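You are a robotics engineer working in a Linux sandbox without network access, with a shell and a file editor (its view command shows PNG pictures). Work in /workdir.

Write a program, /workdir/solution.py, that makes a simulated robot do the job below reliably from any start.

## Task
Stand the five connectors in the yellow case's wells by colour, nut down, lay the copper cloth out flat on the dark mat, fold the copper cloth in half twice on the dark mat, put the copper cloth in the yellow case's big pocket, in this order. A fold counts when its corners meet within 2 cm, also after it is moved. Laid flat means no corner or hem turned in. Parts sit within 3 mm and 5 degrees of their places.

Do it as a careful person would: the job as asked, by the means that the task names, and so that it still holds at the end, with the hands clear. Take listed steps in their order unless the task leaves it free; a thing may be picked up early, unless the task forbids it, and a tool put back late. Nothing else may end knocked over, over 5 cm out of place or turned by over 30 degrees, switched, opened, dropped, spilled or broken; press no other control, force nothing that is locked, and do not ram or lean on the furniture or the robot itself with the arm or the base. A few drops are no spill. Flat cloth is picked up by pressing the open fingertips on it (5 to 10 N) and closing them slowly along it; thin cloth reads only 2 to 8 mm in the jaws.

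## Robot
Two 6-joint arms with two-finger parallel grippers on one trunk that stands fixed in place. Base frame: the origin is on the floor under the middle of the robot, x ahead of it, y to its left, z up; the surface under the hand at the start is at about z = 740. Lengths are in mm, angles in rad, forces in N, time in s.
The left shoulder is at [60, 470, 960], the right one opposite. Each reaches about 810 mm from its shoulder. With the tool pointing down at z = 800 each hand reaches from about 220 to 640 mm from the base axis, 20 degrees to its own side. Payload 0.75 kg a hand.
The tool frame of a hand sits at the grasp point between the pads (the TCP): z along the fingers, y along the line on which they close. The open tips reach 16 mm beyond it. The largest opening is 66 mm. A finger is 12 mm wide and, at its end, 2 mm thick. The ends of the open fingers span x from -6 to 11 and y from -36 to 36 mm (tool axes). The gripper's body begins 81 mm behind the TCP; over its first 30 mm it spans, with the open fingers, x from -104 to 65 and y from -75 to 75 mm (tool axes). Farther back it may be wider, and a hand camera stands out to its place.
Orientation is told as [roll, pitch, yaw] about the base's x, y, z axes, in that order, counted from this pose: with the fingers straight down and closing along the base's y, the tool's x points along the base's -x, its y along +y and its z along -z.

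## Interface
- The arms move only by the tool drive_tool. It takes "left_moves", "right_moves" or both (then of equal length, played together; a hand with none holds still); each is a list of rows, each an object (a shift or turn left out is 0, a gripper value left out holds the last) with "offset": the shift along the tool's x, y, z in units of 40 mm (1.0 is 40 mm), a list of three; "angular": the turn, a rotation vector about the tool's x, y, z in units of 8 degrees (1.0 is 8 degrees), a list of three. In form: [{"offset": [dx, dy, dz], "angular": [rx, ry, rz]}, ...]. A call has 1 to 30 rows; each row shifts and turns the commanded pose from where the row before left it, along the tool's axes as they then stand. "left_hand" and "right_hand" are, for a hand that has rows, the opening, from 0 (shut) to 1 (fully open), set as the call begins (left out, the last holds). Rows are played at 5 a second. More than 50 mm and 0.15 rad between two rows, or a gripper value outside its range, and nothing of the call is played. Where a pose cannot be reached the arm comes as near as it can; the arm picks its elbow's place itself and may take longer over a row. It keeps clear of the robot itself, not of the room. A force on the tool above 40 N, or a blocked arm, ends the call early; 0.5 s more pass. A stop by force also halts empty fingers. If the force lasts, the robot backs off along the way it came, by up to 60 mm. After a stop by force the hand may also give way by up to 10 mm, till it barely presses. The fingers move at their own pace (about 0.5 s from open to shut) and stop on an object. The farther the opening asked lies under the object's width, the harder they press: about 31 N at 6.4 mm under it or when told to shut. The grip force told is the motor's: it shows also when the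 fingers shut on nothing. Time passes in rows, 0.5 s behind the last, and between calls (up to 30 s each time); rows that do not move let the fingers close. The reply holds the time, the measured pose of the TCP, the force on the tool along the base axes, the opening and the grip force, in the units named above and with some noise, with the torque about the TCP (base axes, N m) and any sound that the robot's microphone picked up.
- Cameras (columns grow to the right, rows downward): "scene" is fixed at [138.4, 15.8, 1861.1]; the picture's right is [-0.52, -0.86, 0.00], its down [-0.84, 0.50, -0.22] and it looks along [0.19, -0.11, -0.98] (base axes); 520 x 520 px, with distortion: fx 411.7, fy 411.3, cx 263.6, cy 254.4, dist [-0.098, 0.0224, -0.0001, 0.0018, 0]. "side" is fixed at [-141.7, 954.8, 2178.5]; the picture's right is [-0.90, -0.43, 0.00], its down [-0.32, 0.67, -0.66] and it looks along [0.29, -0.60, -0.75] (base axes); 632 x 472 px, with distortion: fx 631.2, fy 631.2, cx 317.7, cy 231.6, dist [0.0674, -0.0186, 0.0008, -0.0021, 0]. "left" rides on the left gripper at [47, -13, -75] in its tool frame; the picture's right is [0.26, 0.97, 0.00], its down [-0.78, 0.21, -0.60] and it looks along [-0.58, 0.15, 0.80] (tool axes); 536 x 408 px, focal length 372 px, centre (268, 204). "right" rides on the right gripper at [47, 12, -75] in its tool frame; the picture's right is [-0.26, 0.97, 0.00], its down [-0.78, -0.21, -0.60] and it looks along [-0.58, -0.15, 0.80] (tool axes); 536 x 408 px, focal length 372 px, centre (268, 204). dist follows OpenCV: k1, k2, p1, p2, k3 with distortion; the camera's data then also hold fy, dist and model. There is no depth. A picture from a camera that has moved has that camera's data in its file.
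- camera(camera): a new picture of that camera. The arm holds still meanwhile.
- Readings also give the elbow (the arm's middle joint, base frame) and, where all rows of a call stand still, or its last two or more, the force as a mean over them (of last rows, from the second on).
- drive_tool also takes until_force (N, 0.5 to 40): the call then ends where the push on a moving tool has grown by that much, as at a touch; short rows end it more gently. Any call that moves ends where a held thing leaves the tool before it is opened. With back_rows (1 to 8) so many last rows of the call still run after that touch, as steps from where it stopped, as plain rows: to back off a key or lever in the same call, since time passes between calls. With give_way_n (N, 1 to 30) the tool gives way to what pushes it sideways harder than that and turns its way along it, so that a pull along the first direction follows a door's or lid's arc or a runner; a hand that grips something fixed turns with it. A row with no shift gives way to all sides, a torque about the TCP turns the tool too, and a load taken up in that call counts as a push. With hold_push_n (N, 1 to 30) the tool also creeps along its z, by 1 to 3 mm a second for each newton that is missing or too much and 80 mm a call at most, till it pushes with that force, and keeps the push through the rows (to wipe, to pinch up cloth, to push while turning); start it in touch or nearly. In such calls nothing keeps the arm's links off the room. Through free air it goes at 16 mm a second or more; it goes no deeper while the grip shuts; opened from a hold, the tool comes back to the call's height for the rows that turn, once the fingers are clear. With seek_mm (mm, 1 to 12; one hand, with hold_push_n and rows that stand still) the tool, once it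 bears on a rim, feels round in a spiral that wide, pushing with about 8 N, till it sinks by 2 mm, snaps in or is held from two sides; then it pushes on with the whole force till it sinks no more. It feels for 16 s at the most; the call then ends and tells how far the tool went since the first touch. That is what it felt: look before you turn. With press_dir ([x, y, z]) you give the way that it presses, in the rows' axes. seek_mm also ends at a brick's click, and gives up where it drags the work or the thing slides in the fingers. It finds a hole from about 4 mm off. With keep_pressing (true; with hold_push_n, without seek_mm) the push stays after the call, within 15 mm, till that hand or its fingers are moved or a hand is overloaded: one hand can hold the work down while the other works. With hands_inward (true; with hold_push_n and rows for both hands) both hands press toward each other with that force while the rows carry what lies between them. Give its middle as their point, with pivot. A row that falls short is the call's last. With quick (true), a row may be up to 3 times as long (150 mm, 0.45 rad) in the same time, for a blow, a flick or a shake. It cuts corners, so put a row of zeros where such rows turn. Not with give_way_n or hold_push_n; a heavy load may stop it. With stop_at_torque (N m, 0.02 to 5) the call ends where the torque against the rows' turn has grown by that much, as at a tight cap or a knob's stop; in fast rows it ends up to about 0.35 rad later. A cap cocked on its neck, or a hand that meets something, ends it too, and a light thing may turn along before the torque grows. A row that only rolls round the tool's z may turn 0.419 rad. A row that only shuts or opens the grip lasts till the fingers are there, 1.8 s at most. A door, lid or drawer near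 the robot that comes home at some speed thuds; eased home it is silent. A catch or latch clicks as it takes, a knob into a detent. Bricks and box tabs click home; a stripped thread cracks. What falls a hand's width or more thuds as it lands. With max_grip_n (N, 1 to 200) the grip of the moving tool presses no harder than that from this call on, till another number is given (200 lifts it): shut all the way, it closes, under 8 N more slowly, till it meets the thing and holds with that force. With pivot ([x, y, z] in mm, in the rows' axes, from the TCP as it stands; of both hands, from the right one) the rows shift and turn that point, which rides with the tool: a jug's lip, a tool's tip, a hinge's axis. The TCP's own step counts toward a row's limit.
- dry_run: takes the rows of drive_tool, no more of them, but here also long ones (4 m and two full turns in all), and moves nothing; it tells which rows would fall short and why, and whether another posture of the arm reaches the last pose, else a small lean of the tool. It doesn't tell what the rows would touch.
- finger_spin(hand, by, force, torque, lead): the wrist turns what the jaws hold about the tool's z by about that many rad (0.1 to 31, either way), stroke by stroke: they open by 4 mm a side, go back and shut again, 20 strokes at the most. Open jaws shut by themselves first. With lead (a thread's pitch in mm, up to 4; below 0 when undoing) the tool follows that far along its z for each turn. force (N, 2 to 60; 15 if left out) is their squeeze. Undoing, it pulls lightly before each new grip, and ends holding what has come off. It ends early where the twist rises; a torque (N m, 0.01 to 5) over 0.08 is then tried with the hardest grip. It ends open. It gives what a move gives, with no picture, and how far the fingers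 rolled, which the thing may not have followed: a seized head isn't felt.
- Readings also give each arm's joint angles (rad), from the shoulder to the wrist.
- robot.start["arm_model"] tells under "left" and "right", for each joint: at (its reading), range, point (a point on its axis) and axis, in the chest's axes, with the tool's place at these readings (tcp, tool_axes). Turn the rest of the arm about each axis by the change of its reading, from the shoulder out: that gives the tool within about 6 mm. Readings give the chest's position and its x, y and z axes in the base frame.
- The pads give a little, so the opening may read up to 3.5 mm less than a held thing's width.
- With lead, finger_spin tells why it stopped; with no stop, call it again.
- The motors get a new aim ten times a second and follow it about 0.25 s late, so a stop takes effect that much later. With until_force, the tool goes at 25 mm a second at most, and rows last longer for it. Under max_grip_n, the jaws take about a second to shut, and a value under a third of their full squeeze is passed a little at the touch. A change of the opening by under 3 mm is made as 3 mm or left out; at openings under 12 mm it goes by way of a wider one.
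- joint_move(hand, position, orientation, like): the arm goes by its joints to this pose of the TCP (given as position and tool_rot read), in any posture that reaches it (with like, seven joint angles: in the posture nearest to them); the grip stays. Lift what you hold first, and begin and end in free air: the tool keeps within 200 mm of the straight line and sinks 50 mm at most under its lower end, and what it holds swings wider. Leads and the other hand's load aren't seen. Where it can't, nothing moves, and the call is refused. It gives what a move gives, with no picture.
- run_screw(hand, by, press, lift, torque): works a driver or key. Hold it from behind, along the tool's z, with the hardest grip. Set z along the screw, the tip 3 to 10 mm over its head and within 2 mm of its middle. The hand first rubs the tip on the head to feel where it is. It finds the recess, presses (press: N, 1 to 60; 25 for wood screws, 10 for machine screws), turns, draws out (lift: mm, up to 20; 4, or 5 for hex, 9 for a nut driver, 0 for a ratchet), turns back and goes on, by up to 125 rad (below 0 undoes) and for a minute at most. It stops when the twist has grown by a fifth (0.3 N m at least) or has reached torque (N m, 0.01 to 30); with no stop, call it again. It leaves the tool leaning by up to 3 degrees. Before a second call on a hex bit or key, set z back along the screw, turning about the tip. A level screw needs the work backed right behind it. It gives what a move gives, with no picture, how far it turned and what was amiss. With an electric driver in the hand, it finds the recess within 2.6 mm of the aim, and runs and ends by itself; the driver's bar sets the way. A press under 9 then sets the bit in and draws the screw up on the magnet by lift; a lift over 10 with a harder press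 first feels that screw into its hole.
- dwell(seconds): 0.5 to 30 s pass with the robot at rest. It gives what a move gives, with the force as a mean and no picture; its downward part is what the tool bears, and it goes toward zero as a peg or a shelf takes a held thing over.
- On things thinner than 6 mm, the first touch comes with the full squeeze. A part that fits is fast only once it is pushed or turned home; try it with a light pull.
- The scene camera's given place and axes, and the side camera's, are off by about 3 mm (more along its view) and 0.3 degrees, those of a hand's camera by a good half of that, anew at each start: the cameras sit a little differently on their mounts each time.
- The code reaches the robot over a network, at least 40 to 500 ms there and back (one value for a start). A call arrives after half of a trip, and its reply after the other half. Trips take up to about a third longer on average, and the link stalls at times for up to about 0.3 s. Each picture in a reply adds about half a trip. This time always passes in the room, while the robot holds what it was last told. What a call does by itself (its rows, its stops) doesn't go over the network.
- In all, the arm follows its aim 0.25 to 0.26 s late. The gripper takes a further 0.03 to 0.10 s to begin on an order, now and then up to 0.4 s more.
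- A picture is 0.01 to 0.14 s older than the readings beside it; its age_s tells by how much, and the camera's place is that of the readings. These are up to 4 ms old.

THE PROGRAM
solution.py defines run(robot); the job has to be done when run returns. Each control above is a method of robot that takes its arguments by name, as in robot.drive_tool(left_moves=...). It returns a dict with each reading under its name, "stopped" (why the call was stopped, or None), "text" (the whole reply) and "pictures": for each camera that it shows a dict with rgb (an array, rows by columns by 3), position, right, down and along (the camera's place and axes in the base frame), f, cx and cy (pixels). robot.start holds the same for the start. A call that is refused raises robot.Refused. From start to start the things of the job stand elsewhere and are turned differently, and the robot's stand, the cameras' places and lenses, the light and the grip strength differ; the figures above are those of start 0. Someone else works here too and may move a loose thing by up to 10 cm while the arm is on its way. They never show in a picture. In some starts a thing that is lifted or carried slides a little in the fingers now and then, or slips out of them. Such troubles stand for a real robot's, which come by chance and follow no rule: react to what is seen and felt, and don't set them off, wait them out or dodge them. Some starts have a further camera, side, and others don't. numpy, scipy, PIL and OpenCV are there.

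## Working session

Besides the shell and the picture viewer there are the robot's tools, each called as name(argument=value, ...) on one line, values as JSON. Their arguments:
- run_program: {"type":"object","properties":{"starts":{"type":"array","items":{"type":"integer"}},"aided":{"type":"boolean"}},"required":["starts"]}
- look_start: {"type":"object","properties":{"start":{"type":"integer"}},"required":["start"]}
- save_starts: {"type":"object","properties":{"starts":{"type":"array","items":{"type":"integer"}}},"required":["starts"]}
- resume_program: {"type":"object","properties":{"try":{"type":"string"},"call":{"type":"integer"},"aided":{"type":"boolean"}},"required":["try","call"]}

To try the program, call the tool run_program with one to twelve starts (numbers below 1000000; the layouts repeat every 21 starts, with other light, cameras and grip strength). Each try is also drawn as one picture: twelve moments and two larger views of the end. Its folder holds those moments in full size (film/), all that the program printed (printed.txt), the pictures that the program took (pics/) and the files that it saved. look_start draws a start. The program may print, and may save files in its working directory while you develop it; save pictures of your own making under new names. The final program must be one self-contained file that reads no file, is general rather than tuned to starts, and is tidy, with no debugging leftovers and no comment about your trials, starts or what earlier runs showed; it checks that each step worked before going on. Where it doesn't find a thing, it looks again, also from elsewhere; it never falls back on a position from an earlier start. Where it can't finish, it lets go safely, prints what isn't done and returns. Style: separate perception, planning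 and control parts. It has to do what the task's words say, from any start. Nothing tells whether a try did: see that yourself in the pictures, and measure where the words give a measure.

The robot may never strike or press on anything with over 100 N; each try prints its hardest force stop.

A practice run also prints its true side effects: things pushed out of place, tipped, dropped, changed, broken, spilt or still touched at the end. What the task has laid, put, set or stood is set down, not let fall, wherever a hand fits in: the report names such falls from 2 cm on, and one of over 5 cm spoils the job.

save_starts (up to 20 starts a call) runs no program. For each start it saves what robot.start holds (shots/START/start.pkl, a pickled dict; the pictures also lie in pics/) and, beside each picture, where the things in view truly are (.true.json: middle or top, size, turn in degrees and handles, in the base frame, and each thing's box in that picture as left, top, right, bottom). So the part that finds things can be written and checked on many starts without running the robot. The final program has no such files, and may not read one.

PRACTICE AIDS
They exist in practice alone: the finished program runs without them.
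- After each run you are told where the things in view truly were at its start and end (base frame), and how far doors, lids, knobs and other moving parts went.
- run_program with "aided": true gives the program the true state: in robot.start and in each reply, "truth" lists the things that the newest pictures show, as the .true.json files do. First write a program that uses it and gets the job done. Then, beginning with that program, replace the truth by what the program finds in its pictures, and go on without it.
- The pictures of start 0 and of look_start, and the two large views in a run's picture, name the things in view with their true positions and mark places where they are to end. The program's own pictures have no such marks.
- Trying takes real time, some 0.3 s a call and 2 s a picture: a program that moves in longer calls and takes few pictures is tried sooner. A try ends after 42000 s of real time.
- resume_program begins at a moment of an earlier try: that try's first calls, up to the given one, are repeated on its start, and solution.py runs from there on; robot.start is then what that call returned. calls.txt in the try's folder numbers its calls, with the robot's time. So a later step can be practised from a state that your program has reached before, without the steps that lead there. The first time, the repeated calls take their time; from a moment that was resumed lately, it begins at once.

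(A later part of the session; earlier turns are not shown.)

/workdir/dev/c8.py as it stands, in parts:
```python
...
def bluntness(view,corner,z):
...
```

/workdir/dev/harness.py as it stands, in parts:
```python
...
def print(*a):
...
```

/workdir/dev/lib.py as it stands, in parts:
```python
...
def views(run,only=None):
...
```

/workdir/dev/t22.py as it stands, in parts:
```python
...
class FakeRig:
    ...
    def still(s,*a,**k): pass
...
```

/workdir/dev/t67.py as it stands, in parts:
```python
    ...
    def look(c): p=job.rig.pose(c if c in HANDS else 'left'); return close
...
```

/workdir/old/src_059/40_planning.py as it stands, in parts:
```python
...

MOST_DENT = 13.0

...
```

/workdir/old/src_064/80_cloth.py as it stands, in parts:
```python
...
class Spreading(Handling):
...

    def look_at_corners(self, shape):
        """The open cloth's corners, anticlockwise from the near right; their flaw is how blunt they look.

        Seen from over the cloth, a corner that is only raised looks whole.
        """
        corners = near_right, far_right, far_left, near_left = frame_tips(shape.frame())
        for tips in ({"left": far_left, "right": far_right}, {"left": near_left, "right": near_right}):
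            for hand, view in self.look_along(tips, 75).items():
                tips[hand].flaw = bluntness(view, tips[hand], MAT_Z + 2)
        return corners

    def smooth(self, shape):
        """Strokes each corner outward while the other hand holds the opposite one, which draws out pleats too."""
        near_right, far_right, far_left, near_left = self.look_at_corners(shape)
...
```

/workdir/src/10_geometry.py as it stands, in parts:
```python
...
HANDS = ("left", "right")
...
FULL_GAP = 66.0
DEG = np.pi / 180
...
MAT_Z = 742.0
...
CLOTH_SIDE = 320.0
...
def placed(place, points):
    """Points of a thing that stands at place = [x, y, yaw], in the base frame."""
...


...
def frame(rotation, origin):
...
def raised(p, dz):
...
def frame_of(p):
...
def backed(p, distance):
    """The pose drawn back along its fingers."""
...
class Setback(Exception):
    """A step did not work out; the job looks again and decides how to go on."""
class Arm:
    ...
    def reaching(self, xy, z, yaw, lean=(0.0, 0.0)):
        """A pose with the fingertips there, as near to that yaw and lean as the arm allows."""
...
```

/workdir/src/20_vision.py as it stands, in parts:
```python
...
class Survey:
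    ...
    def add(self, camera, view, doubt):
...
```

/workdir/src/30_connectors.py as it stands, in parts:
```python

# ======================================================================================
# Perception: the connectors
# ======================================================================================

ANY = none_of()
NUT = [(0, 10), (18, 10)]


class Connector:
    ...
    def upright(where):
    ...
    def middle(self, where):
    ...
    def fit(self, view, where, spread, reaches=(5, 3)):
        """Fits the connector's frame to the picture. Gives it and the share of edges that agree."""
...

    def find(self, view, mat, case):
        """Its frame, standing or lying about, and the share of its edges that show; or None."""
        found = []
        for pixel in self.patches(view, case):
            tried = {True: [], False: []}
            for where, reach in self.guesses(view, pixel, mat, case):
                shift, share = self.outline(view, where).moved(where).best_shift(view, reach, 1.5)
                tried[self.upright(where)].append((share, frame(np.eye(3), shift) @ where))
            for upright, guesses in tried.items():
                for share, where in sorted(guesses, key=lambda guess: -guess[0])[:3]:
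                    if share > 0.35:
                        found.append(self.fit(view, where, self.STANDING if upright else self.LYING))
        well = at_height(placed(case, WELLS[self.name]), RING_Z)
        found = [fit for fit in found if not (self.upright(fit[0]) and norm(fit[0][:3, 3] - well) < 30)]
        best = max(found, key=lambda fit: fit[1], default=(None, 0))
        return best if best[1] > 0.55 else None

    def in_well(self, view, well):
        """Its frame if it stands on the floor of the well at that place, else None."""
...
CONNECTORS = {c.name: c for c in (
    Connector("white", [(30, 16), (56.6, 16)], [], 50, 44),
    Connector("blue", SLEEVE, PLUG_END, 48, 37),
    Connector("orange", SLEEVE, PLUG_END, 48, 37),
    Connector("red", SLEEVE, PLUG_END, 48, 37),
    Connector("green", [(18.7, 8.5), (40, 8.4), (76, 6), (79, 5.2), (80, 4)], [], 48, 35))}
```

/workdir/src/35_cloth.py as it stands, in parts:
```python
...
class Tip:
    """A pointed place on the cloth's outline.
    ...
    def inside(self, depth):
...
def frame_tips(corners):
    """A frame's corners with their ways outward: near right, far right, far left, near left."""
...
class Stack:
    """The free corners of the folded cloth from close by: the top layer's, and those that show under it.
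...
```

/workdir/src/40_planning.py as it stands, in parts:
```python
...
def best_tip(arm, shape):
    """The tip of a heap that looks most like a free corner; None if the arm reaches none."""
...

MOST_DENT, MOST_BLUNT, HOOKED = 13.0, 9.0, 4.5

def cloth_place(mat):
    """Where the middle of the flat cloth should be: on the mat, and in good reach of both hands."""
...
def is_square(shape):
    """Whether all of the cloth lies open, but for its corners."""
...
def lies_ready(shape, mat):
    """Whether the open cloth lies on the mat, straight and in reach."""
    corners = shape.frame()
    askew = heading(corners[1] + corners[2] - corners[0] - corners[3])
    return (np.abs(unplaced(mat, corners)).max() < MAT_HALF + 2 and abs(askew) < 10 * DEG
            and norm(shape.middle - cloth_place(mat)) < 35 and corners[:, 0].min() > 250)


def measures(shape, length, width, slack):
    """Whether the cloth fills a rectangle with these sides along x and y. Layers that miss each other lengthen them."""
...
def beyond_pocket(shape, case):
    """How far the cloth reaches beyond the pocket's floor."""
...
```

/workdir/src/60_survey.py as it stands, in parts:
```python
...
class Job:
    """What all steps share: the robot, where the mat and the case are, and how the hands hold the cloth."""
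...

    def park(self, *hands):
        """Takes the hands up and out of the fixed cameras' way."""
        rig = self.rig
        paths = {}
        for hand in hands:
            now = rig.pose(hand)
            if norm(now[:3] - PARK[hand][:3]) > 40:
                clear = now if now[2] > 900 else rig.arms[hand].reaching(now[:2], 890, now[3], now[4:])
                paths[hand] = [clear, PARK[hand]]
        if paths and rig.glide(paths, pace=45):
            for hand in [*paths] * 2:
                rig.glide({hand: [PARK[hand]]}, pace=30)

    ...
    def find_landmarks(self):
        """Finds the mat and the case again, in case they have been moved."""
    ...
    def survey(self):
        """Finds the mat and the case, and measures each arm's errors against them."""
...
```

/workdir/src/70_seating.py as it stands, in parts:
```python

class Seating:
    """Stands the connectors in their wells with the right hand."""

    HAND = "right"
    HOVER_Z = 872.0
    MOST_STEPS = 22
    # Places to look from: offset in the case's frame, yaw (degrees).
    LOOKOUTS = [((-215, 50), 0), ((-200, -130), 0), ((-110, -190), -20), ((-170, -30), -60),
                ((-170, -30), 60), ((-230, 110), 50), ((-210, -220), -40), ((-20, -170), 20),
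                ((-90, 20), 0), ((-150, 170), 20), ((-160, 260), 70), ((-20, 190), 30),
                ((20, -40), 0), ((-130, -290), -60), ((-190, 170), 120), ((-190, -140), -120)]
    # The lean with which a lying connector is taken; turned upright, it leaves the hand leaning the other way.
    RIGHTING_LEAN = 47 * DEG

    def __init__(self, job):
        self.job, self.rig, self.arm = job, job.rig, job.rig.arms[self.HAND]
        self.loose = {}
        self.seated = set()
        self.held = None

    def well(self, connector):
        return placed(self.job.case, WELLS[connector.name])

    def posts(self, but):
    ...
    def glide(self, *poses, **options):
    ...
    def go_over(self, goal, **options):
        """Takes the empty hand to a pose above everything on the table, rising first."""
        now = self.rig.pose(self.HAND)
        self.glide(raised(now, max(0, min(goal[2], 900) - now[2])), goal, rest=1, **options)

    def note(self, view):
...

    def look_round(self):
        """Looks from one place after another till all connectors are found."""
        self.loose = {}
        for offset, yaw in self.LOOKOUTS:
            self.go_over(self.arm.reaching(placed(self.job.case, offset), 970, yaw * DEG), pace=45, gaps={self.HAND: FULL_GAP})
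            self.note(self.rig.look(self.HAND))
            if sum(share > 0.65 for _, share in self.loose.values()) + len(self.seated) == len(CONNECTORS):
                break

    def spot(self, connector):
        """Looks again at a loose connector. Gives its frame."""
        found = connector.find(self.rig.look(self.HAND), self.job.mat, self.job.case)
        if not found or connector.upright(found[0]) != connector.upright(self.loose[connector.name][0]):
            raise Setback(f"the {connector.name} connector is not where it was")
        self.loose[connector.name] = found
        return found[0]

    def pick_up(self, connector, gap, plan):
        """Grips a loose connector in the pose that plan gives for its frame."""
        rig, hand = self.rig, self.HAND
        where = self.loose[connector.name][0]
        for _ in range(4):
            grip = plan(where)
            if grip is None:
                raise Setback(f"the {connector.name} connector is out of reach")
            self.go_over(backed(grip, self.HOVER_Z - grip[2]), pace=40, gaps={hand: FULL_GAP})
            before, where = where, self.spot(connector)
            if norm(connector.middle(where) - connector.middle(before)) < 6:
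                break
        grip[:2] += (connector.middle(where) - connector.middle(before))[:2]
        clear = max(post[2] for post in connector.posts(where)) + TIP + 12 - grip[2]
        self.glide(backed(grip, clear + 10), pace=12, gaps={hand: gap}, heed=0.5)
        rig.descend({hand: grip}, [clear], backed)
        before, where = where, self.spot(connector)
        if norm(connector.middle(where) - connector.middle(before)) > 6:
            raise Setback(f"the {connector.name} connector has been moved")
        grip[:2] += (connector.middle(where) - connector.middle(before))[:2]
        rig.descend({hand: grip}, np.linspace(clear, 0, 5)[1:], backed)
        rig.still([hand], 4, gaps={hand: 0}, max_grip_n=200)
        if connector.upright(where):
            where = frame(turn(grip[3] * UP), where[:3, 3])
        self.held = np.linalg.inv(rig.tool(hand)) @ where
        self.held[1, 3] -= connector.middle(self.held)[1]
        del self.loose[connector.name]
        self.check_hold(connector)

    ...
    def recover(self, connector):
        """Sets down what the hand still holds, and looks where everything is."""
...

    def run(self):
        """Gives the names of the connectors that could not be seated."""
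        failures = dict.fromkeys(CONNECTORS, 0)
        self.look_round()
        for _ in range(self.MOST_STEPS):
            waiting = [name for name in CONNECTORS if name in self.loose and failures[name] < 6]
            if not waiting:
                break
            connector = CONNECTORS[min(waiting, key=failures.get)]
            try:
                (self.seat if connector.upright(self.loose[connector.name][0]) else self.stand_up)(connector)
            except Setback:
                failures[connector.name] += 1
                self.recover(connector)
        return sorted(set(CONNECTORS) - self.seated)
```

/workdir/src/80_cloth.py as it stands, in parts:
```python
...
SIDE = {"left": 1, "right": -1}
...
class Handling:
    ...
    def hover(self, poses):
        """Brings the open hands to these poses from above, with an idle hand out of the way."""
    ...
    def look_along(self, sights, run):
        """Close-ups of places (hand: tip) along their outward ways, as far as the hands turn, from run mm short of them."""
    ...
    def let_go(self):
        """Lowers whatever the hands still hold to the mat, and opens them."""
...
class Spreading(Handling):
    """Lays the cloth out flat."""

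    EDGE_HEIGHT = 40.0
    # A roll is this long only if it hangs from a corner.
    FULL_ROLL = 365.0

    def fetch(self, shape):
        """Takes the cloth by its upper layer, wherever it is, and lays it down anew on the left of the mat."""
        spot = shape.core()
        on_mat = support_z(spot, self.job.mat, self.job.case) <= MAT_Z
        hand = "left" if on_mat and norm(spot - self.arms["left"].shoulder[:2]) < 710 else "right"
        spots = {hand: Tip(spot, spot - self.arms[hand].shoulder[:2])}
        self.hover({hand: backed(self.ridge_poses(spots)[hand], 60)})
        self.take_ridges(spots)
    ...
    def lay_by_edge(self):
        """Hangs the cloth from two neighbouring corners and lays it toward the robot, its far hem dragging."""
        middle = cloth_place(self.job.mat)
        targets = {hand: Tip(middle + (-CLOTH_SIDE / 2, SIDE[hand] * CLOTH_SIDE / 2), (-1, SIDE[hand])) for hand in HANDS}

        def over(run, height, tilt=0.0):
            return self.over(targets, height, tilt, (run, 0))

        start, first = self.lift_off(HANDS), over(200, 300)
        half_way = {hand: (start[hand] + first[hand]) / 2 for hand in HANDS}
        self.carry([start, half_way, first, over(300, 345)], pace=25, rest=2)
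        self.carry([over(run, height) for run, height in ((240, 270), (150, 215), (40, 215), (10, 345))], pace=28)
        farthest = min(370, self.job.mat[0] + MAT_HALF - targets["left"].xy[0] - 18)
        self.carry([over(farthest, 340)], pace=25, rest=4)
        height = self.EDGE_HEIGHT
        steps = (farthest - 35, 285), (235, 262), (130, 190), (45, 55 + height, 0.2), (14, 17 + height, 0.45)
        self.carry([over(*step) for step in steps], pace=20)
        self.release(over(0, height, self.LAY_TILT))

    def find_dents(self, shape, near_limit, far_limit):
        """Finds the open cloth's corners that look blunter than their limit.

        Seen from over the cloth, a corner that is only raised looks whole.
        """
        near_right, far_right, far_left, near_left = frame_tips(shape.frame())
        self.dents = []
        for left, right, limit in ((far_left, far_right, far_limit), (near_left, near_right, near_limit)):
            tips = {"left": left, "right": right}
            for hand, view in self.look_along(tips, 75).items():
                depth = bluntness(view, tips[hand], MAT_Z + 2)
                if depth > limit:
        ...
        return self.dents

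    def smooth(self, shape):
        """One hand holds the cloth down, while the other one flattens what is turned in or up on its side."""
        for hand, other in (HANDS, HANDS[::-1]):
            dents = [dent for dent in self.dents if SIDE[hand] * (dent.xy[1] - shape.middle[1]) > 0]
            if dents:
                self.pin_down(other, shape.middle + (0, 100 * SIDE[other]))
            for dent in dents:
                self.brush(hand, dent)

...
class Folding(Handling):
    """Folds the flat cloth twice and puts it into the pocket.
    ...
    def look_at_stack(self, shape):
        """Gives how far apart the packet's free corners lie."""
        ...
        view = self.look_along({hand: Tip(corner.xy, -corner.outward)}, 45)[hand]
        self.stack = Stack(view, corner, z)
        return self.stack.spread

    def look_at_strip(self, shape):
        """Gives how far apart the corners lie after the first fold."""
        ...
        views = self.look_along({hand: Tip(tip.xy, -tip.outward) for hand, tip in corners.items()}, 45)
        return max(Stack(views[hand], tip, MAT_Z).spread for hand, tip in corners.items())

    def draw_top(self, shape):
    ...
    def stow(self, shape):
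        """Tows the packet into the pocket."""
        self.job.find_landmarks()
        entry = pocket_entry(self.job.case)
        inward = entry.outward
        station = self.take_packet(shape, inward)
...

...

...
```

```bash
cd /workdir; cp old/src_064/20_vision.py old/src_064/10_geometry.py src/; python3 - <<'E'
def edit(p,*pairs):
    s=open(p).read()
    for a,b in pairs:
        assert s.count(a)==1,(p,a,s.count(a)); s=s.replace(a,b)
    open(p,'w').write(s)

edit('src/30_connectors.py',('''    def find(self, view, mat, case):
        """Its frame, standing or lying about, and the share of its edges that show; or None."""
        found = []
''','''    def find(self, view, mat, case, last_seen=None):
        """Its frame, standing or lying about, and the share of its edges that show; or None."""
        starts = [] if last_seen is None else [last_seen]
'''),('''            for upright, guesses in tried.items():
                for share, where in sorted(guesses, key=lambda guess: -guess[0])[:3]:
                    if share > 0.35:
                        found.append(self.fit(view, where, self.STANDING if upright else self.LYING))
''','''            for guesses in tried.values():
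                starts += [where for share, where in sorted(guesses, key=lambda guess: -guess[0])[:3] if share > 0.35]
        found = [self.fit(view, where, self.STANDING if self.upright(where) else self.LYING) for where in starts]
'''))

edit('src/60_survey.py',('''    def park(self, *hands):
''','''    def clock(self):
        return self.rig.readings["clock"]

    def report(self, text):
        print(f"{self.clock():5.0f} s: {text}")

    def park(self, *hands):
'''))

edit('src/70_seating.py',('''

class Seating:''','''

# ======================================================================================
# Control: the connectors
# ======================================================================================

class Seating:'''),
('''        self.glide(raised(now, max(0, min(goal[2], 900) - now[2])), goal, rest=1, **options)
''','''        above = raised(goal, max(0, self.HOVER_Z - 10 - goal[2]))
        self.glide(raised(now, max(0, min(above[2], 900) - now[2])), above, goal, rest=1, **options)
'''),
('''    def look_round(self):
        """Looks from one place after another till all connectors are found."""
''','''    def look_round(self, sure):
        """Looks from one place after another till that share of each connector's edges has shown."""
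'''),
('''            self.go_over(self.arm.reaching(placed(self.job.case, offset), 970, yaw * DEG), pace=45, gaps={self.HAND: FULL_GAP})
''','''            lookout = self.arm.reaching(placed(self.job.case, offset), 970, yaw * DEG)
            self.go_over(lookout, pace=45, gaps={self.HAND: FULL_GAP})
'''),
('share > 0.65 for','share > sure for'),
('''        found = connector.find(self.rig.look(self.HAND), self.job.mat, self.job.case)
        if not found or connector.upright(found[0]) != connector.upright(self.loose[connector.name][0]):
''','''        view, last_seen = self.rig.look(self.HAND), self.loose[connector.name][0]
        if not connector.upright(last_seen) and connector.in_well(view, self.well(connector)) is not None:
            self.seated.add(connector.name)
            raise Setback(f"the {connector.name} connector is in its well already")
        found = connector.find(view, self.job.mat, self.job.case, last_seen)
        if not found or connector.upright(found[0]) != connector.upright(last_seen):
'''),
('''            self.go_over(backed(grip, self.HOVER_Z - grip[2]), pace=40, gaps={hand: FULL_GAP})
''','''            hover = backed(grip, self.HOVER_Z - grip[2])
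            if not connector.upright(where):
                hover[:3] += self.INTO_VIEW * frame_of(grip)[:3, 0]
            self.go_over(hover, pace=40, gaps={hand: FULL_GAP})
'''),
('''    RIGHTING_LEAN = 47 * DEG
''','''    RIGHTING_LEAN = 47 * DEG
    # How far the hand hovers toward its camera's side, so that all of a lying connector is in the picture.
    INTO_VIEW = 25.0
'''),
('''        self.job.find_landmarks()
        self.look_round()
''','''        self.job.find_landmarks()
        self.look_round(0.72)
'''))
s=open('src/70_seating.py').read()
s=s[:s.index('    def run(self):')]+'''    def run(self):
        """Gives the names of the connectors that could not be seated."""
        failures, searches = dict.fromkeys(CONNECTORS, 0), 0
        for _ in range(self.MOST_STEPS):
            missing = [name for name in CONNECTORS if name not in self.seated and failures[name] < 6]
            waiting = [name for name in missing if name in self.loose]
            if not missing or (not waiting and searches == 3):
                break
            connector = CONNECTORS[min(waiting or missing, key=failures.get)]
            try:
                if waiting:
                    step = self.seat if connector.upright(self.loose[connector.name][0]) else self.stand_up
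                    self.job.report(f"{step.__name__} {connector.name}")
                    step(connector)
                else:
                    searches += 1
                    self.look_round(0.65)
            except Setback as trouble:
                self.job.report(trouble)
                failures[connector.name] += 1
                self.recover(connector)
        return sorted(set(CONNECTORS) - self.seated)
'''
open('src/70_seating.py','w').write(s)

edit('src/40_planning.py',('MOST_DENT, MOST_BLUNT, HOOKED = 13.0, 9.0, 4.5','MOST_DENT = 13.0'),('corners[:, 0].min() > 250','corners[:, 0].min() > 240'))
edit('src/80_cloth.py',('''        middle = cloth_place(self.job.mat)
        targets =''','''        middle = cloth_place(self.job.mat) + (self.DRAWN_ALONG, 0)
        targets ='''),
('farthest = min(370, ','farthest = min(362, '),
('''    EDGE_HEIGHT = 40.0
''','''    EDGE_HEIGHT = 40.0
    # The hands draw the cloth this far toward the robot as they lay it.
    DRAWN_ALONG = 8.0
'''))
E
grep -n "CLOTH_SIDE =" src/*.py; grep -n "def backed" -A6 src/10_geometry.py;  grep -n "def reaching" -A22 src/10_geometry.py; cat dev/t67.py; cat dev/lint.py; cat dev/harness.py
```

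```text
src/10_geometry.py:40:CLOTH_SIDE = 320.0
144:def backed(p, distance):
145-    """The pose drawn back along its fingers."""
146-    return np.r_[p[:3] - distance * frame_of(p)[:3, 2], p[3:]]
147-
148-
149-def withdrawn(p, distance):
150-    """The pose drawn back along its pads, as steeply as they allow."""
261:    def reaching(self, xy, z, yaw, lean=(0.0, 0.0)):
262-        """A pose with the fingertips there, as near to that yaw and lean as the arm allows."""
263-        bearing = self.bearing(xy)
264-        for turn_share, lean_share in itertools.product((1.0, 0.8, 0.5, 0.0), np.linspace(1, 0, 13)):
265-            facing = bearing + turn_share * (yaw - bearing)
266-            for more in np.arange(0, 1.35, 0.03):
267-                leaning = lean_share * np.asarray(lean) + more * way(bearing)
268-                leaning[0] = min(leaning[0], most_lean_ahead(at_height(xy, z), facing))
269-                p = by_tips(pose(xy, z, facing, leaning))
270-                if self.takes(p):
271-                    return p
272-                if self.slack(p) > 60:
273-                    break
274-        raise Setback("a place is out of reach")
from lib import *
# kinematic stand-in: catches exceptions and unreachable poses in the cloth steps
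def fake(run,call):
    st=state(run,call); rd=st['rig']['readings']
    class R:
        start=rd
        def drive_tool(s,**a):
            for h in HANDS:
                if h+'_hand' in a: rd[h+'_finger_gap']=max(4,66*a[h+'_hand'])
                T=aim[h]
                for m in a.get(h+'_moves',[]):
                    T=T@twist(np.r_[np.array(m['angular'])*8*DEG,np.array(m['offset'])*40])
                    p=pose_of(T,plain[h].bearing(T[:3,3])-q[h][5]*plain[h].roll_sign); j=plain[h].joints_for(p,0)
                    if j is None: print('   unreachable',h,p[:3].round(),(p[3:]/DEG).round())
                    else: q[h]=j
                    rows[0]+=1/len([k for k in a if k.endswith('_moves')])
                aim[h]=T; rd[h+'_position']=T[:3,3]; rd[h+'_tool_rot']=Rotation.from_matrix(T[:3,:3]@FINGERS_DOWN).as_euler('xyz'); rd[h+'_joint angles']=np.insert(q[h],2,0)
            return dict(rd,stopped=None,text='')
    job=Job(R()); job.__dict__.update(st['job']); rig=job.rig; rig.fixed_cameras=['scene']
    aim={h:rig.read_frame(h) for h in HANDS}; q={h:rig.joints(h) for h in HANDS}; plain=rig.arms; rows=[0]
    return job,rows
if __name__=='__main__':
  for run in ['060_start85','060_start86','060_start87','060_start89','060_start90','060_start92','060_start94']:
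    V=views(run); sc=[v for v in V if v.camera=='scene']; S=[(v,Shape.seen_in(v)) for v in sc]
    flat=[s for v,s in S if s and s.share>.95][-1]; pk=[(v,s) for v,s in S if s and .22<s.share<.3 and v.call>150]
    job,rows=fake(run,pk[0][0].call); close=[v for v in V if v.camera=='left'][-1]
    def look(c): p=job.rig.pose(c if c in HANDS else 'left'); return close
    job.rig.look=look; job.find_landmarks=lambda:job.park(*HANDS); hem_near=lambda v,h,z:h
    import lib; lib.hem_near=hem_near
    P=Packing(job); print(run,job.mat[:2].round()); f=P.folding; f.FOLD_TILT=.85
    _s=f.shut
    def shut(*a): p=job.rig.pose('right'); print('   shut at',p[:3].round(),(p[3:]/DEG).round(),'outer tip',moved(job.rig.tool('right'),(0,-18,16)).round()); _s(*a); print('   after',moved(job.rig.tool('right'),(0,0,16)).round())
    f.shut=shut
    strip=[s for v,s in S if s and .45<s.share<.55][-1]; sp=P.spreading
    bluntness=lambda *a:np.float64(7.0); lib.bluntness=bluntness
    job.rig.robot.Refused=KeyError
    r0=rows[0]; sp.smooth(flat); print('rows',rows[0]-r0); print(f.look_at_strip(strip))
    for s in (strip,pk[0][1],pk[1][1],pk[-1][1]): job.park(*HANDS); print('core',s.core(),s.frame()[3]); sp.fetch(s)
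import ast,sys,builtins,glob,re
src=''.join(open(f).read() for f in sorted(glob.glob('/workdir/src/*.py')))
import symtable
top=symtable.symtable(src,'s','exec')
glob_names={s.get_name() for s in top.get_symbols() if s.is_assigned() or s.is_imported() or s.is_namespace()}
def walk(t):
    for s in t.get_symbols():
        if s.is_global() and s.is_referenced() and s.get_name() not in glob_names and not hasattr(builtins,s.get_name()): print('undefined',s.get_name(),'in',t.get_name())
        if t.get_type()=='function' and s.is_local() and s.is_assigned() and not s.is_referenced() and s.get_name()!='_' and not s.is_free() and not any(s.get_name() in [x.get_name() for x in c.get_symbols()] for c in t.get_children()): print('unused local',s.get_name(),t.get_name())
    for c in t.get_children(): walk(c)
walk(top)
tree=ast.parse(src)
names=[n.name for n in ast.walk(tree) if isinstance(n,(ast.FunctionDef,ast.ClassDef))]+[t.id for n in ast.walk(tree) if isinstance(n,ast.Assign) for tt in n.targets for t in ast.walk(tt) if isinstance(t,ast.Name) and t.id.isupper()]
for n in sorted(set(names)):
    if len(re.findall(r'\b'+n+r'\b',src))<2 and not n.startswith('__') and n!='run': print('unused',n)
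attrs={n.attr for n in ast.walk(tree) if isinstance(n,ast.Attribute) and isinstance(n.value,(ast.Name,ast.Attribute)) and (getattr(n.value,'id',None) or getattr(n.value,'attr',None)) in('self','rig','job','arm','view','shape','connector','spreading','folding','tip')}
defined=set(names)|{n.attr for n in ast.walk(tree) if isinstance(n,ast.Attribute) and isinstance(n.ctx,ast.Store)}
print('attrs?',attrs-defined)
print('long lines',sum(len(l)>120 for l in src.split('\n')),'of',src.count('\n'))


# ---- development harness
import pickle, base64, zlib, traceback
np.set_printoptions(suppress=True, precision=2, linewidth=200)
import builtins, io
OUT = []
def print(*a):
    f = io.StringIO(); builtins.print(*a, file=f); OUT.append(f.getvalue())
VIEWS = []; NCALL = [0]; CHECK = {}
_call, _look = Rig.call, Rig.look
def call(self, control, **a):
    r = _call(self, control, **a); NCALL[0] += 1
    if r.get("stopped"): print("  [%d] stopped:" % NCALL[0], r["stopped"])
    odd = [l for l in r.get("text", "").split("\n") if l != "taken" and not any(l.startswith(k) for k in ("clock", "left_", "right_", "chest", "left joints allow", "right joints allow"))]
    if odd: print("  [%d] text:" % NCALL[0], odd)
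    snapshot(); return r
def look(self, camera):
    v = _look(self, camera)
    VIEWS.append(dict(call=NCALL[0], camera=camera, frame=v.frame, tool=v.tool, joints=v.joints, tone=v.tone, gap=getattr(v, 'gap', None), truth=self.readings.get("truth"),
                      poses={h: self.pose(h) for h in HANDS}, gaps={h: self.gap(h) for h in HANDS}))
    return v
Rig.call, Rig.look = call, look
JOB = [None]; FROM = [None]
def snapshot():
    j = JOB[0]
    if j is None: return
    r = j.rig
    CHECK[NCALL[0]] = pickle.dumps(dict(job={k: v for k, v in j.__dict__.items() if isinstance(v, (np.ndarray, int, float, str, bool, tuple, type(None)))},
        rig={k: v for k, v in r.__dict__.items() if k not in ("robot", "arms", "aims")}, errors={h: r.arms[h].errors for h in HANDS}))
def cloth_truth(j):
    for t in j.rig.readings.get("truth") or []:
        if t["name"] == "copper cloth": return t
def tell(j, tag=""):
    t = cloth_truth(j)
    print("[%d] %s" % (NCALL[0], tag), "t=%.0f" % j.rig.readings["clock"], "gaps", j.rig.gap("left"), j.rig.gap("right"),
          t and (np.array(t["own_corners"]).astype(int).tolist(), t["lies_open"], t["top_z"]))
class _Start:
    def __init__(s, r): s.start = r
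def run(robot):
    if STATES:
        sts = [(k, pickle.loads(zlib.decompress(base64.b64decode(v)))) for k, v in STATES.items()]
        key, st = min(sts, key=lambda s: abs(s[1]["rig"]["readings"]["clock"] - robot.start["clock"]) + 50 * np.abs(np.subtract(s[1]["rig"]["readings"]["left_joint angles"], robot.start["left_joint angles"])).sum())
        STATE_CALL = key[1]; FROM[0] = key; print("resumed", key, st["rig"]["readings"]["clock"], robot.start["clock"])
        job = Job(_Start(st["rig"]["readings"])); job.rig.robot = robot; job.rig.fixed_cameras = ['scene']
        job.__dict__.update(st["job"]); job.rig.__dict__.update(st["rig"]); NCALL[0] = STATE_CALL
        for h in HANDS: job.rig.arms[h].errors = st["errors"][h]
    else:
        job = Job(robot)
    JOB[0] = job
    try:
        experiment(job)
    except Exception:
        builtins.print('EXCEPTION')
        print("".join(l for l in traceback.format_exc().splitlines(True) if "^^" not in l and "~~" not in l)[-600:])
    finally:
        pickle.dump(dict(views=VIEWS, check=CHECK), open("log.pkl", "wb"))
        open("log.txt", "w").write("".join(OUT))
```

```bash
cd /workdir; python3 - <<'E'
s=open('src/80_cloth.py').read()
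a=s.index('    def find_dents(self'); b=s.index('    def smooth(self, shape):')
s=s[:a]+'''    def look_at_corners(self, shape):
        """Finds the open cloth's corners, anticlockwise from the near right; their flaw is how blunt they look.

        Seen from over the cloth, a corner that is only raised looks whole.
        """
        self.corners = near_right, far_right, far_left, near_left = frame_tips(shape.frame())
        for tips in ({"left": far_left, "right": far_right}, {"left": near_left, "right": near_right}):
            for hand, view in self.look_along(tips, 75).items():
                tips[hand].flaw = bluntness(view, tips[hand], MAT_Z + 2)
        self.job.report("corners cut off by " + ", ".join(f"{tip.flaw:.1f}" for tip in self.corners) + " mm")
        return self.corners

'''+s[b:]
s=s.replace('''            dents = [dent for dent in self.dents if SIDE[hand] * (dent.xy[1] - shape.middle[1]) > 0]
''','''            dents = [dent for dent in turned_in(self.corners, NEAT_CORNERS)
                     if SIDE[hand] * (dent.xy[1] - shape.middle[1]) > 0]
''')
s=s.replace('''        self.stack = Stack(view, corner, z)
''','''        self.stack = Stack(view, corner, z)
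        self.job.report(f"corners {self.stack.spread:.1f} mm apart, the top one off by {-self.stack.offset.round()}")
''')
s=s.replace('''        return max(Stack(views[hand], tip, MAT_Z).spread for hand, tip in corners.items())
''','''        left, right = (Stack(views[hand], corners[hand], MAT_Z).spread for hand in HANDS)
        self.job.report(f"corners {left:.1f} and {right:.1f} mm apart")
        return max(left, right)
''')
open('src/80_cloth.py','w').write(s)

s=open('src/40_planning.py').read()
s=s.replace('''MOST_DENT = 13.0
''','''MOST_DENT = 13.0
# How blunt the corners may look, from the near right on: to need no smoothing, and to pass after it.
NEAT_CORNERS, FLAT_CORNERS = (9, 5, 5, 9), (9, 7, 7, 9)


def turned_in(corners, limits):
    """Where those corners are bent that are blunter than their limits."""
    return [Tip(tip.inside(tip.flaw + 4).xy, tip.outward, flaw=tip.flaw + 4)
            for tip, limit in zip(corners, limits) if tip.flaw > limit]
''')
open('src/40_planning.py','w').write(s)
open('src/90_packing.py','w').write('''

# ======================================================================================
# The order of the steps
# ======================================================================================

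class Packing:
    """Looks at the cloth and takes the step that its state calls for, till it lies folded in the pocket."""

    MOST_STEPS = 90
    # After this many seconds the cloth is not spread anew, but packed as it has come out.
    PATIENCE = 1900.0
    FOLD_SLACK = 13.0
    # How far apart the corners may look: to need no more care, after the first fold, and after the second.
    NEAT, STRIP_SPREAD, PACKET_SPREAD = 11.0, 15.0, 16.5

    def __init__(self, job):
        self.job, self.spreading, self.folding = job, Spreading(job), Folding(job)
        self.history, self.faults = [], set()

    def last(self, *steps):
        return bool(self.history) and self.history[-1] in steps

    def twice(self, step):
        return self.history[-2:] == [step] * 2

    def late(self):
        return self.job.clock() > self.PATIENCE

    def accepts(self, good, fault):
        """Whether to go on from a result: if it is good, or if it is too late for another."""
        if not good and self.late():
            self.faults.add(fault)
        return good or self.late()

    def in_pocket(self, shape):
        return self.last(self.folding.stow) and beyond_pocket(shape, self.job.case) < 6

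    def packed(self, shape):
        return self.in_pocket(shape) and self.accepts(self.folding.look_at_stack(shape) < self.PACKET_SPREAD,
                                                      "the corners of the second fold do not meet")

    def step_for_packet(self, shape):
        folding, half = self.folding, CLOTH_SIDE / 2
        if self.last(folding.quarter):
            return folding.square_up
        if self.last(folding.stow):
            return None if self.in_pocket(shape) else folding.stow
        spread = folding.look_at_stack(shape)
        wanted = self.PACKET_SPREAD if self.last(folding.draw_top) else self.NEAT
        if spread > wanted and folding.stack.offset[0] < -7 and not self.twice(folding.draw_top):
            return folding.draw_top
        good = spread < self.PACKET_SPREAD and measures(shape, half, half, self.FOLD_SLACK)
        return folding.stow if self.accepts(good, "the corners of the second fold do not meet") else None

    def step_for_strip(self, shape):
        good = self.folding.look_at_strip(shape) < self.STRIP_SPREAD
        return self.folding.quarter if self.accepts(good, "the corners of the first fold do not meet") else None

    def step_for_square(self, shape):
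        corners = self.spreading.look_at_corners(shape)
        if turned_in(corners, NEAT_CORNERS) and not self.last(self.spreading.smooth):
            return self.spreading.smooth
        good = not turned_in(corners, FLAT_CORNERS)
        return self.folding.halve if self.accepts(good, "a corner of the cloth was turned in") else None

    def step_onward(self, shape):
        """The step that goes on from cloth of that shape; None if it has to be spread anew."""
        folding, half = self.folding, CLOTH_SIDE / 2
        if self.last(folding.quarter, folding.square_up, folding.draw_top, folding.stow):
            if measures(shape, half, half, 40):
                return self.step_for_packet(shape)
        if self.last(folding.halve, folding.quarter) and measures(shape, half, CLOTH_SIDE, self.FOLD_SLACK):
            return self.step_for_strip(shape)
        if is_square(shape) and lies_ready(shape, self.job.mat):
            return self.step_for_square(shape)
        return None

    def step_anew(self, shape):
        """The step that spreads cloth of that shape anew."""
        spreading, folding = self.spreading, self.folding
        if shape.share > 0.68:
            return spreading.lay_again
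        folded = self.last(folding.halve, folding.quarter, folding.square_up, folding.draw_top, folding.stow)
        stuck = folded or self.twice(spreading.open_out) or not best_tip(self.job.rig.arms["left"], shape)
        return spreading.fetch if stuck else spreading.open_out

    def run(self):
        """Gives what is amiss with the cloth in the end."""
        for _ in range(self.MOST_STEPS):
            shape = self.spreading.shape()
            try:
                if self.packed(shape):
                    return sorted(self.faults)
                step = self.step_onward(shape)
                if step is None or self.twice(step):
                    if self.late():
                        break
                    step = self.step_anew(shape)
                self.job.report(f"{step.__name__}: the cloth covers {shape.share:.0%} of its size")
                self.history.append(step)
                step(shape)
            except Setback as trouble:
                self.job.report(trouble)
                self.spreading.let_go()
        return ["the cloth does not lie folded twice in the pocket"]


def do_job(job):
    """Gives what is not done."""
    job.survey()
    undone = [f"the {name} connector is not in its well" for name in Seating(job).run()]
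    job.find_landmarks()
    return undone + Packing(job).run()


def run(robot):
    job = Job(robot)
    try:
        undone = do_job(job)
    except Setback as trouble:
        undone = [f"the job was broken off: {trouble}"]
        job.rig.still(HANDS, 2, gaps=dict.fromkeys(HANDS, FULL_GAP))
    job.park(*HANDS)
    job.report("not done: " + "; ".join(undone) if undone else "done")
''')
E
cd dev; python3 lint.py; cat ../src/*.py | awk 'length>120{print NR": "$0}'; sed -n 1,60p t22.py | cut -c1-250 | head -30
```

```text
unused local a set_tone
unused local b set_tone
unused local along box
unused local pixels best_camera_turn
unused local normals best_camera_turn
unused local ring silhouette
unused local well find
unused local stations __init__
unused local box corners
unused local middles side_middles
unused local cloth __init__
unused local pivot holding_poses
unused local chest __init__
unused local height descend
unused local bearing put_in
unused local inward locate
unused local shift let_go
unused local turns let_go
unused local height let_go
unused local corner open_out
unused local half lay_triangle
unused local middle lay_triangle
unused local middle lay_by_edge
unused local shift over
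unused local half halve
unused local middle halve
attrs? set()
long lines 15 of 2591
716:         return [[*moved(where, height * UP) + self.radius * UP, self.radius] for height in np.linspace(8, self.length - 8, 4)]
1158:             poses.append(by_tips(pose(middle[:2] + aside * left_of(nutward), z, yaw, lean * nutward + roll * left_of(nutward))))
1595:         step = at_height(placed(self.job.case, np.linspace(SQUARE[0], SQUARE[3], 50) * POCKET_HALF + POCKET_MIDDLE), RING_Z)
1713:         """Puts the held connector on a free spot of the mat; if lying, across the arm's line, as it is best taken again."""
1717:         poses = [p for p in holding_poses(self.arm, self.held, where, connector.side_height) if abs(p[3] - bearing) < 2.3]
1770:             rig.descend({hand: self.over_well(connector, yaw)}, [h for h in (50, 36, 26, 18) if h < 3 - self.depth()][-3:])
1780:         """Pushes down lightly till the nut sinks no more; at the rim it feels for the hole. Gives whether it is home."""
1798:         seat = roomiest(self.arm, [p for p in seats if abs(p[3] - bearing) < 1.8], gap, posts, lambda p: 2 * abs(p[3] - now[3]))
1978:         """Close-ups of places (hand: tip) along their outward ways, as far as the hands turn, from run mm short of them."""
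1996:             self.hover({hand: backed(poses[hand], 50) - np.r_[inward * tip.outward + 14 * way(poses[hand][3]), 0, 0, 0, 0]
2221:         targets = {hand: Tip(middle + (-CLOTH_SIDE / 2, SIDE[hand] * CLOTH_SIDE / 2), (-1, SIDE[hand])) for hand in HANDS}
2363:         self.drape({hand: middle + (0, SIDE[hand] * half) for hand in HANDS}, way(np.pi), dict.fromkeys(HANDS, (-0.3, 0)))
2373:         self.drape({"left": end, "right": end + (span, 0)}, way(np.pi / 2), {"left": (-0.3, 0.3), "right": (0, 0.28)}, end[0] - 320)
2381:             return in_reach({"right": pinch_pose(self.arms["right"], fold, z, depth + pinch.gap / 2 * np.cos(tilt), tilt)})
2464:         over_wall = [beyond_wall(run, height) for run, height in ((-20, 72), (40, 70), (100, 55)) if run > 15 - way_left]
from lib import *
# dry plan of the cloth steps with a fake rig; hand to hand room, room over the connectors
st=state('046_start5',60)
rd=st['rig']['readings']
SPH=np.array([(0,0,-5,10),(0,0,-50,26),(-3,55,-98,32),(-3,-55,-98,32),(-3,0,-98,36),(-92,0,-112,33),(-55,0,-135,18),(52,0,-85,20),(0,0,-150,35),(0,0,-200,38)],float)
def room(a,b):
    A,B=moved(frame_of(a),SPH[:,:3]),moved(frame_of(b),SPH[:,:3]); D=norm(A[:,None]-B[None])-SPH[:,3][:,None]-SPH[:,3][None]
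    return D.min(),np.unravel_index(D.argmin(),D.shape)
def posts_room(p,case):
    A=moved(frame_of(p),SPH[:,:3]); best=999
    for n,c in CONNECTORS.items():
        w=placed(case,WELLS[n]); best=min(best,(np.hypot(np.maximum(norm(A[:,:2]-w)-c.radius,0),np.maximum(A[:,2]-750-c.length,0))-SPH[:,3]).min())
    return min(best,(A[2:,2]-SPH[2:,3]-742).min())
class FakeRig:
    def __init__(s):
        s.arms={h:Arm(rd['arm_model'][h],np.array(rd['chest position'])) for h in HANDS}; s.P=dict(PARK); s.log=[]; s.q={}
    def pose(s,h): return s.P[h]
    def tool(s,h): return frame_of(s.P[h])
    def gap(s,h): return 2.
    def look(s,c): return None
    def glide(s,paths,**k):
        n=len(next(iter(paths.values())))
        for i in range(n):
            a=dict(s.P); worst=(999,); bad=0; jump=0; pr=999
            for t in np.linspace(0,1,9)[1:]:
                for h in paths:
                    s.P[h]=a[h]+t*(paths[h][i]-a[h]); q=s.arms[h].joints_for(s.P[h],0.0); bad+=q is None; pr=min(pr,posts_room(s.P[h],s.case))
                    if q is not None:
                        if h in s.q: jump=max(jump,np.abs(q-s.q[h]).max())
                        s.q[h]=q
```

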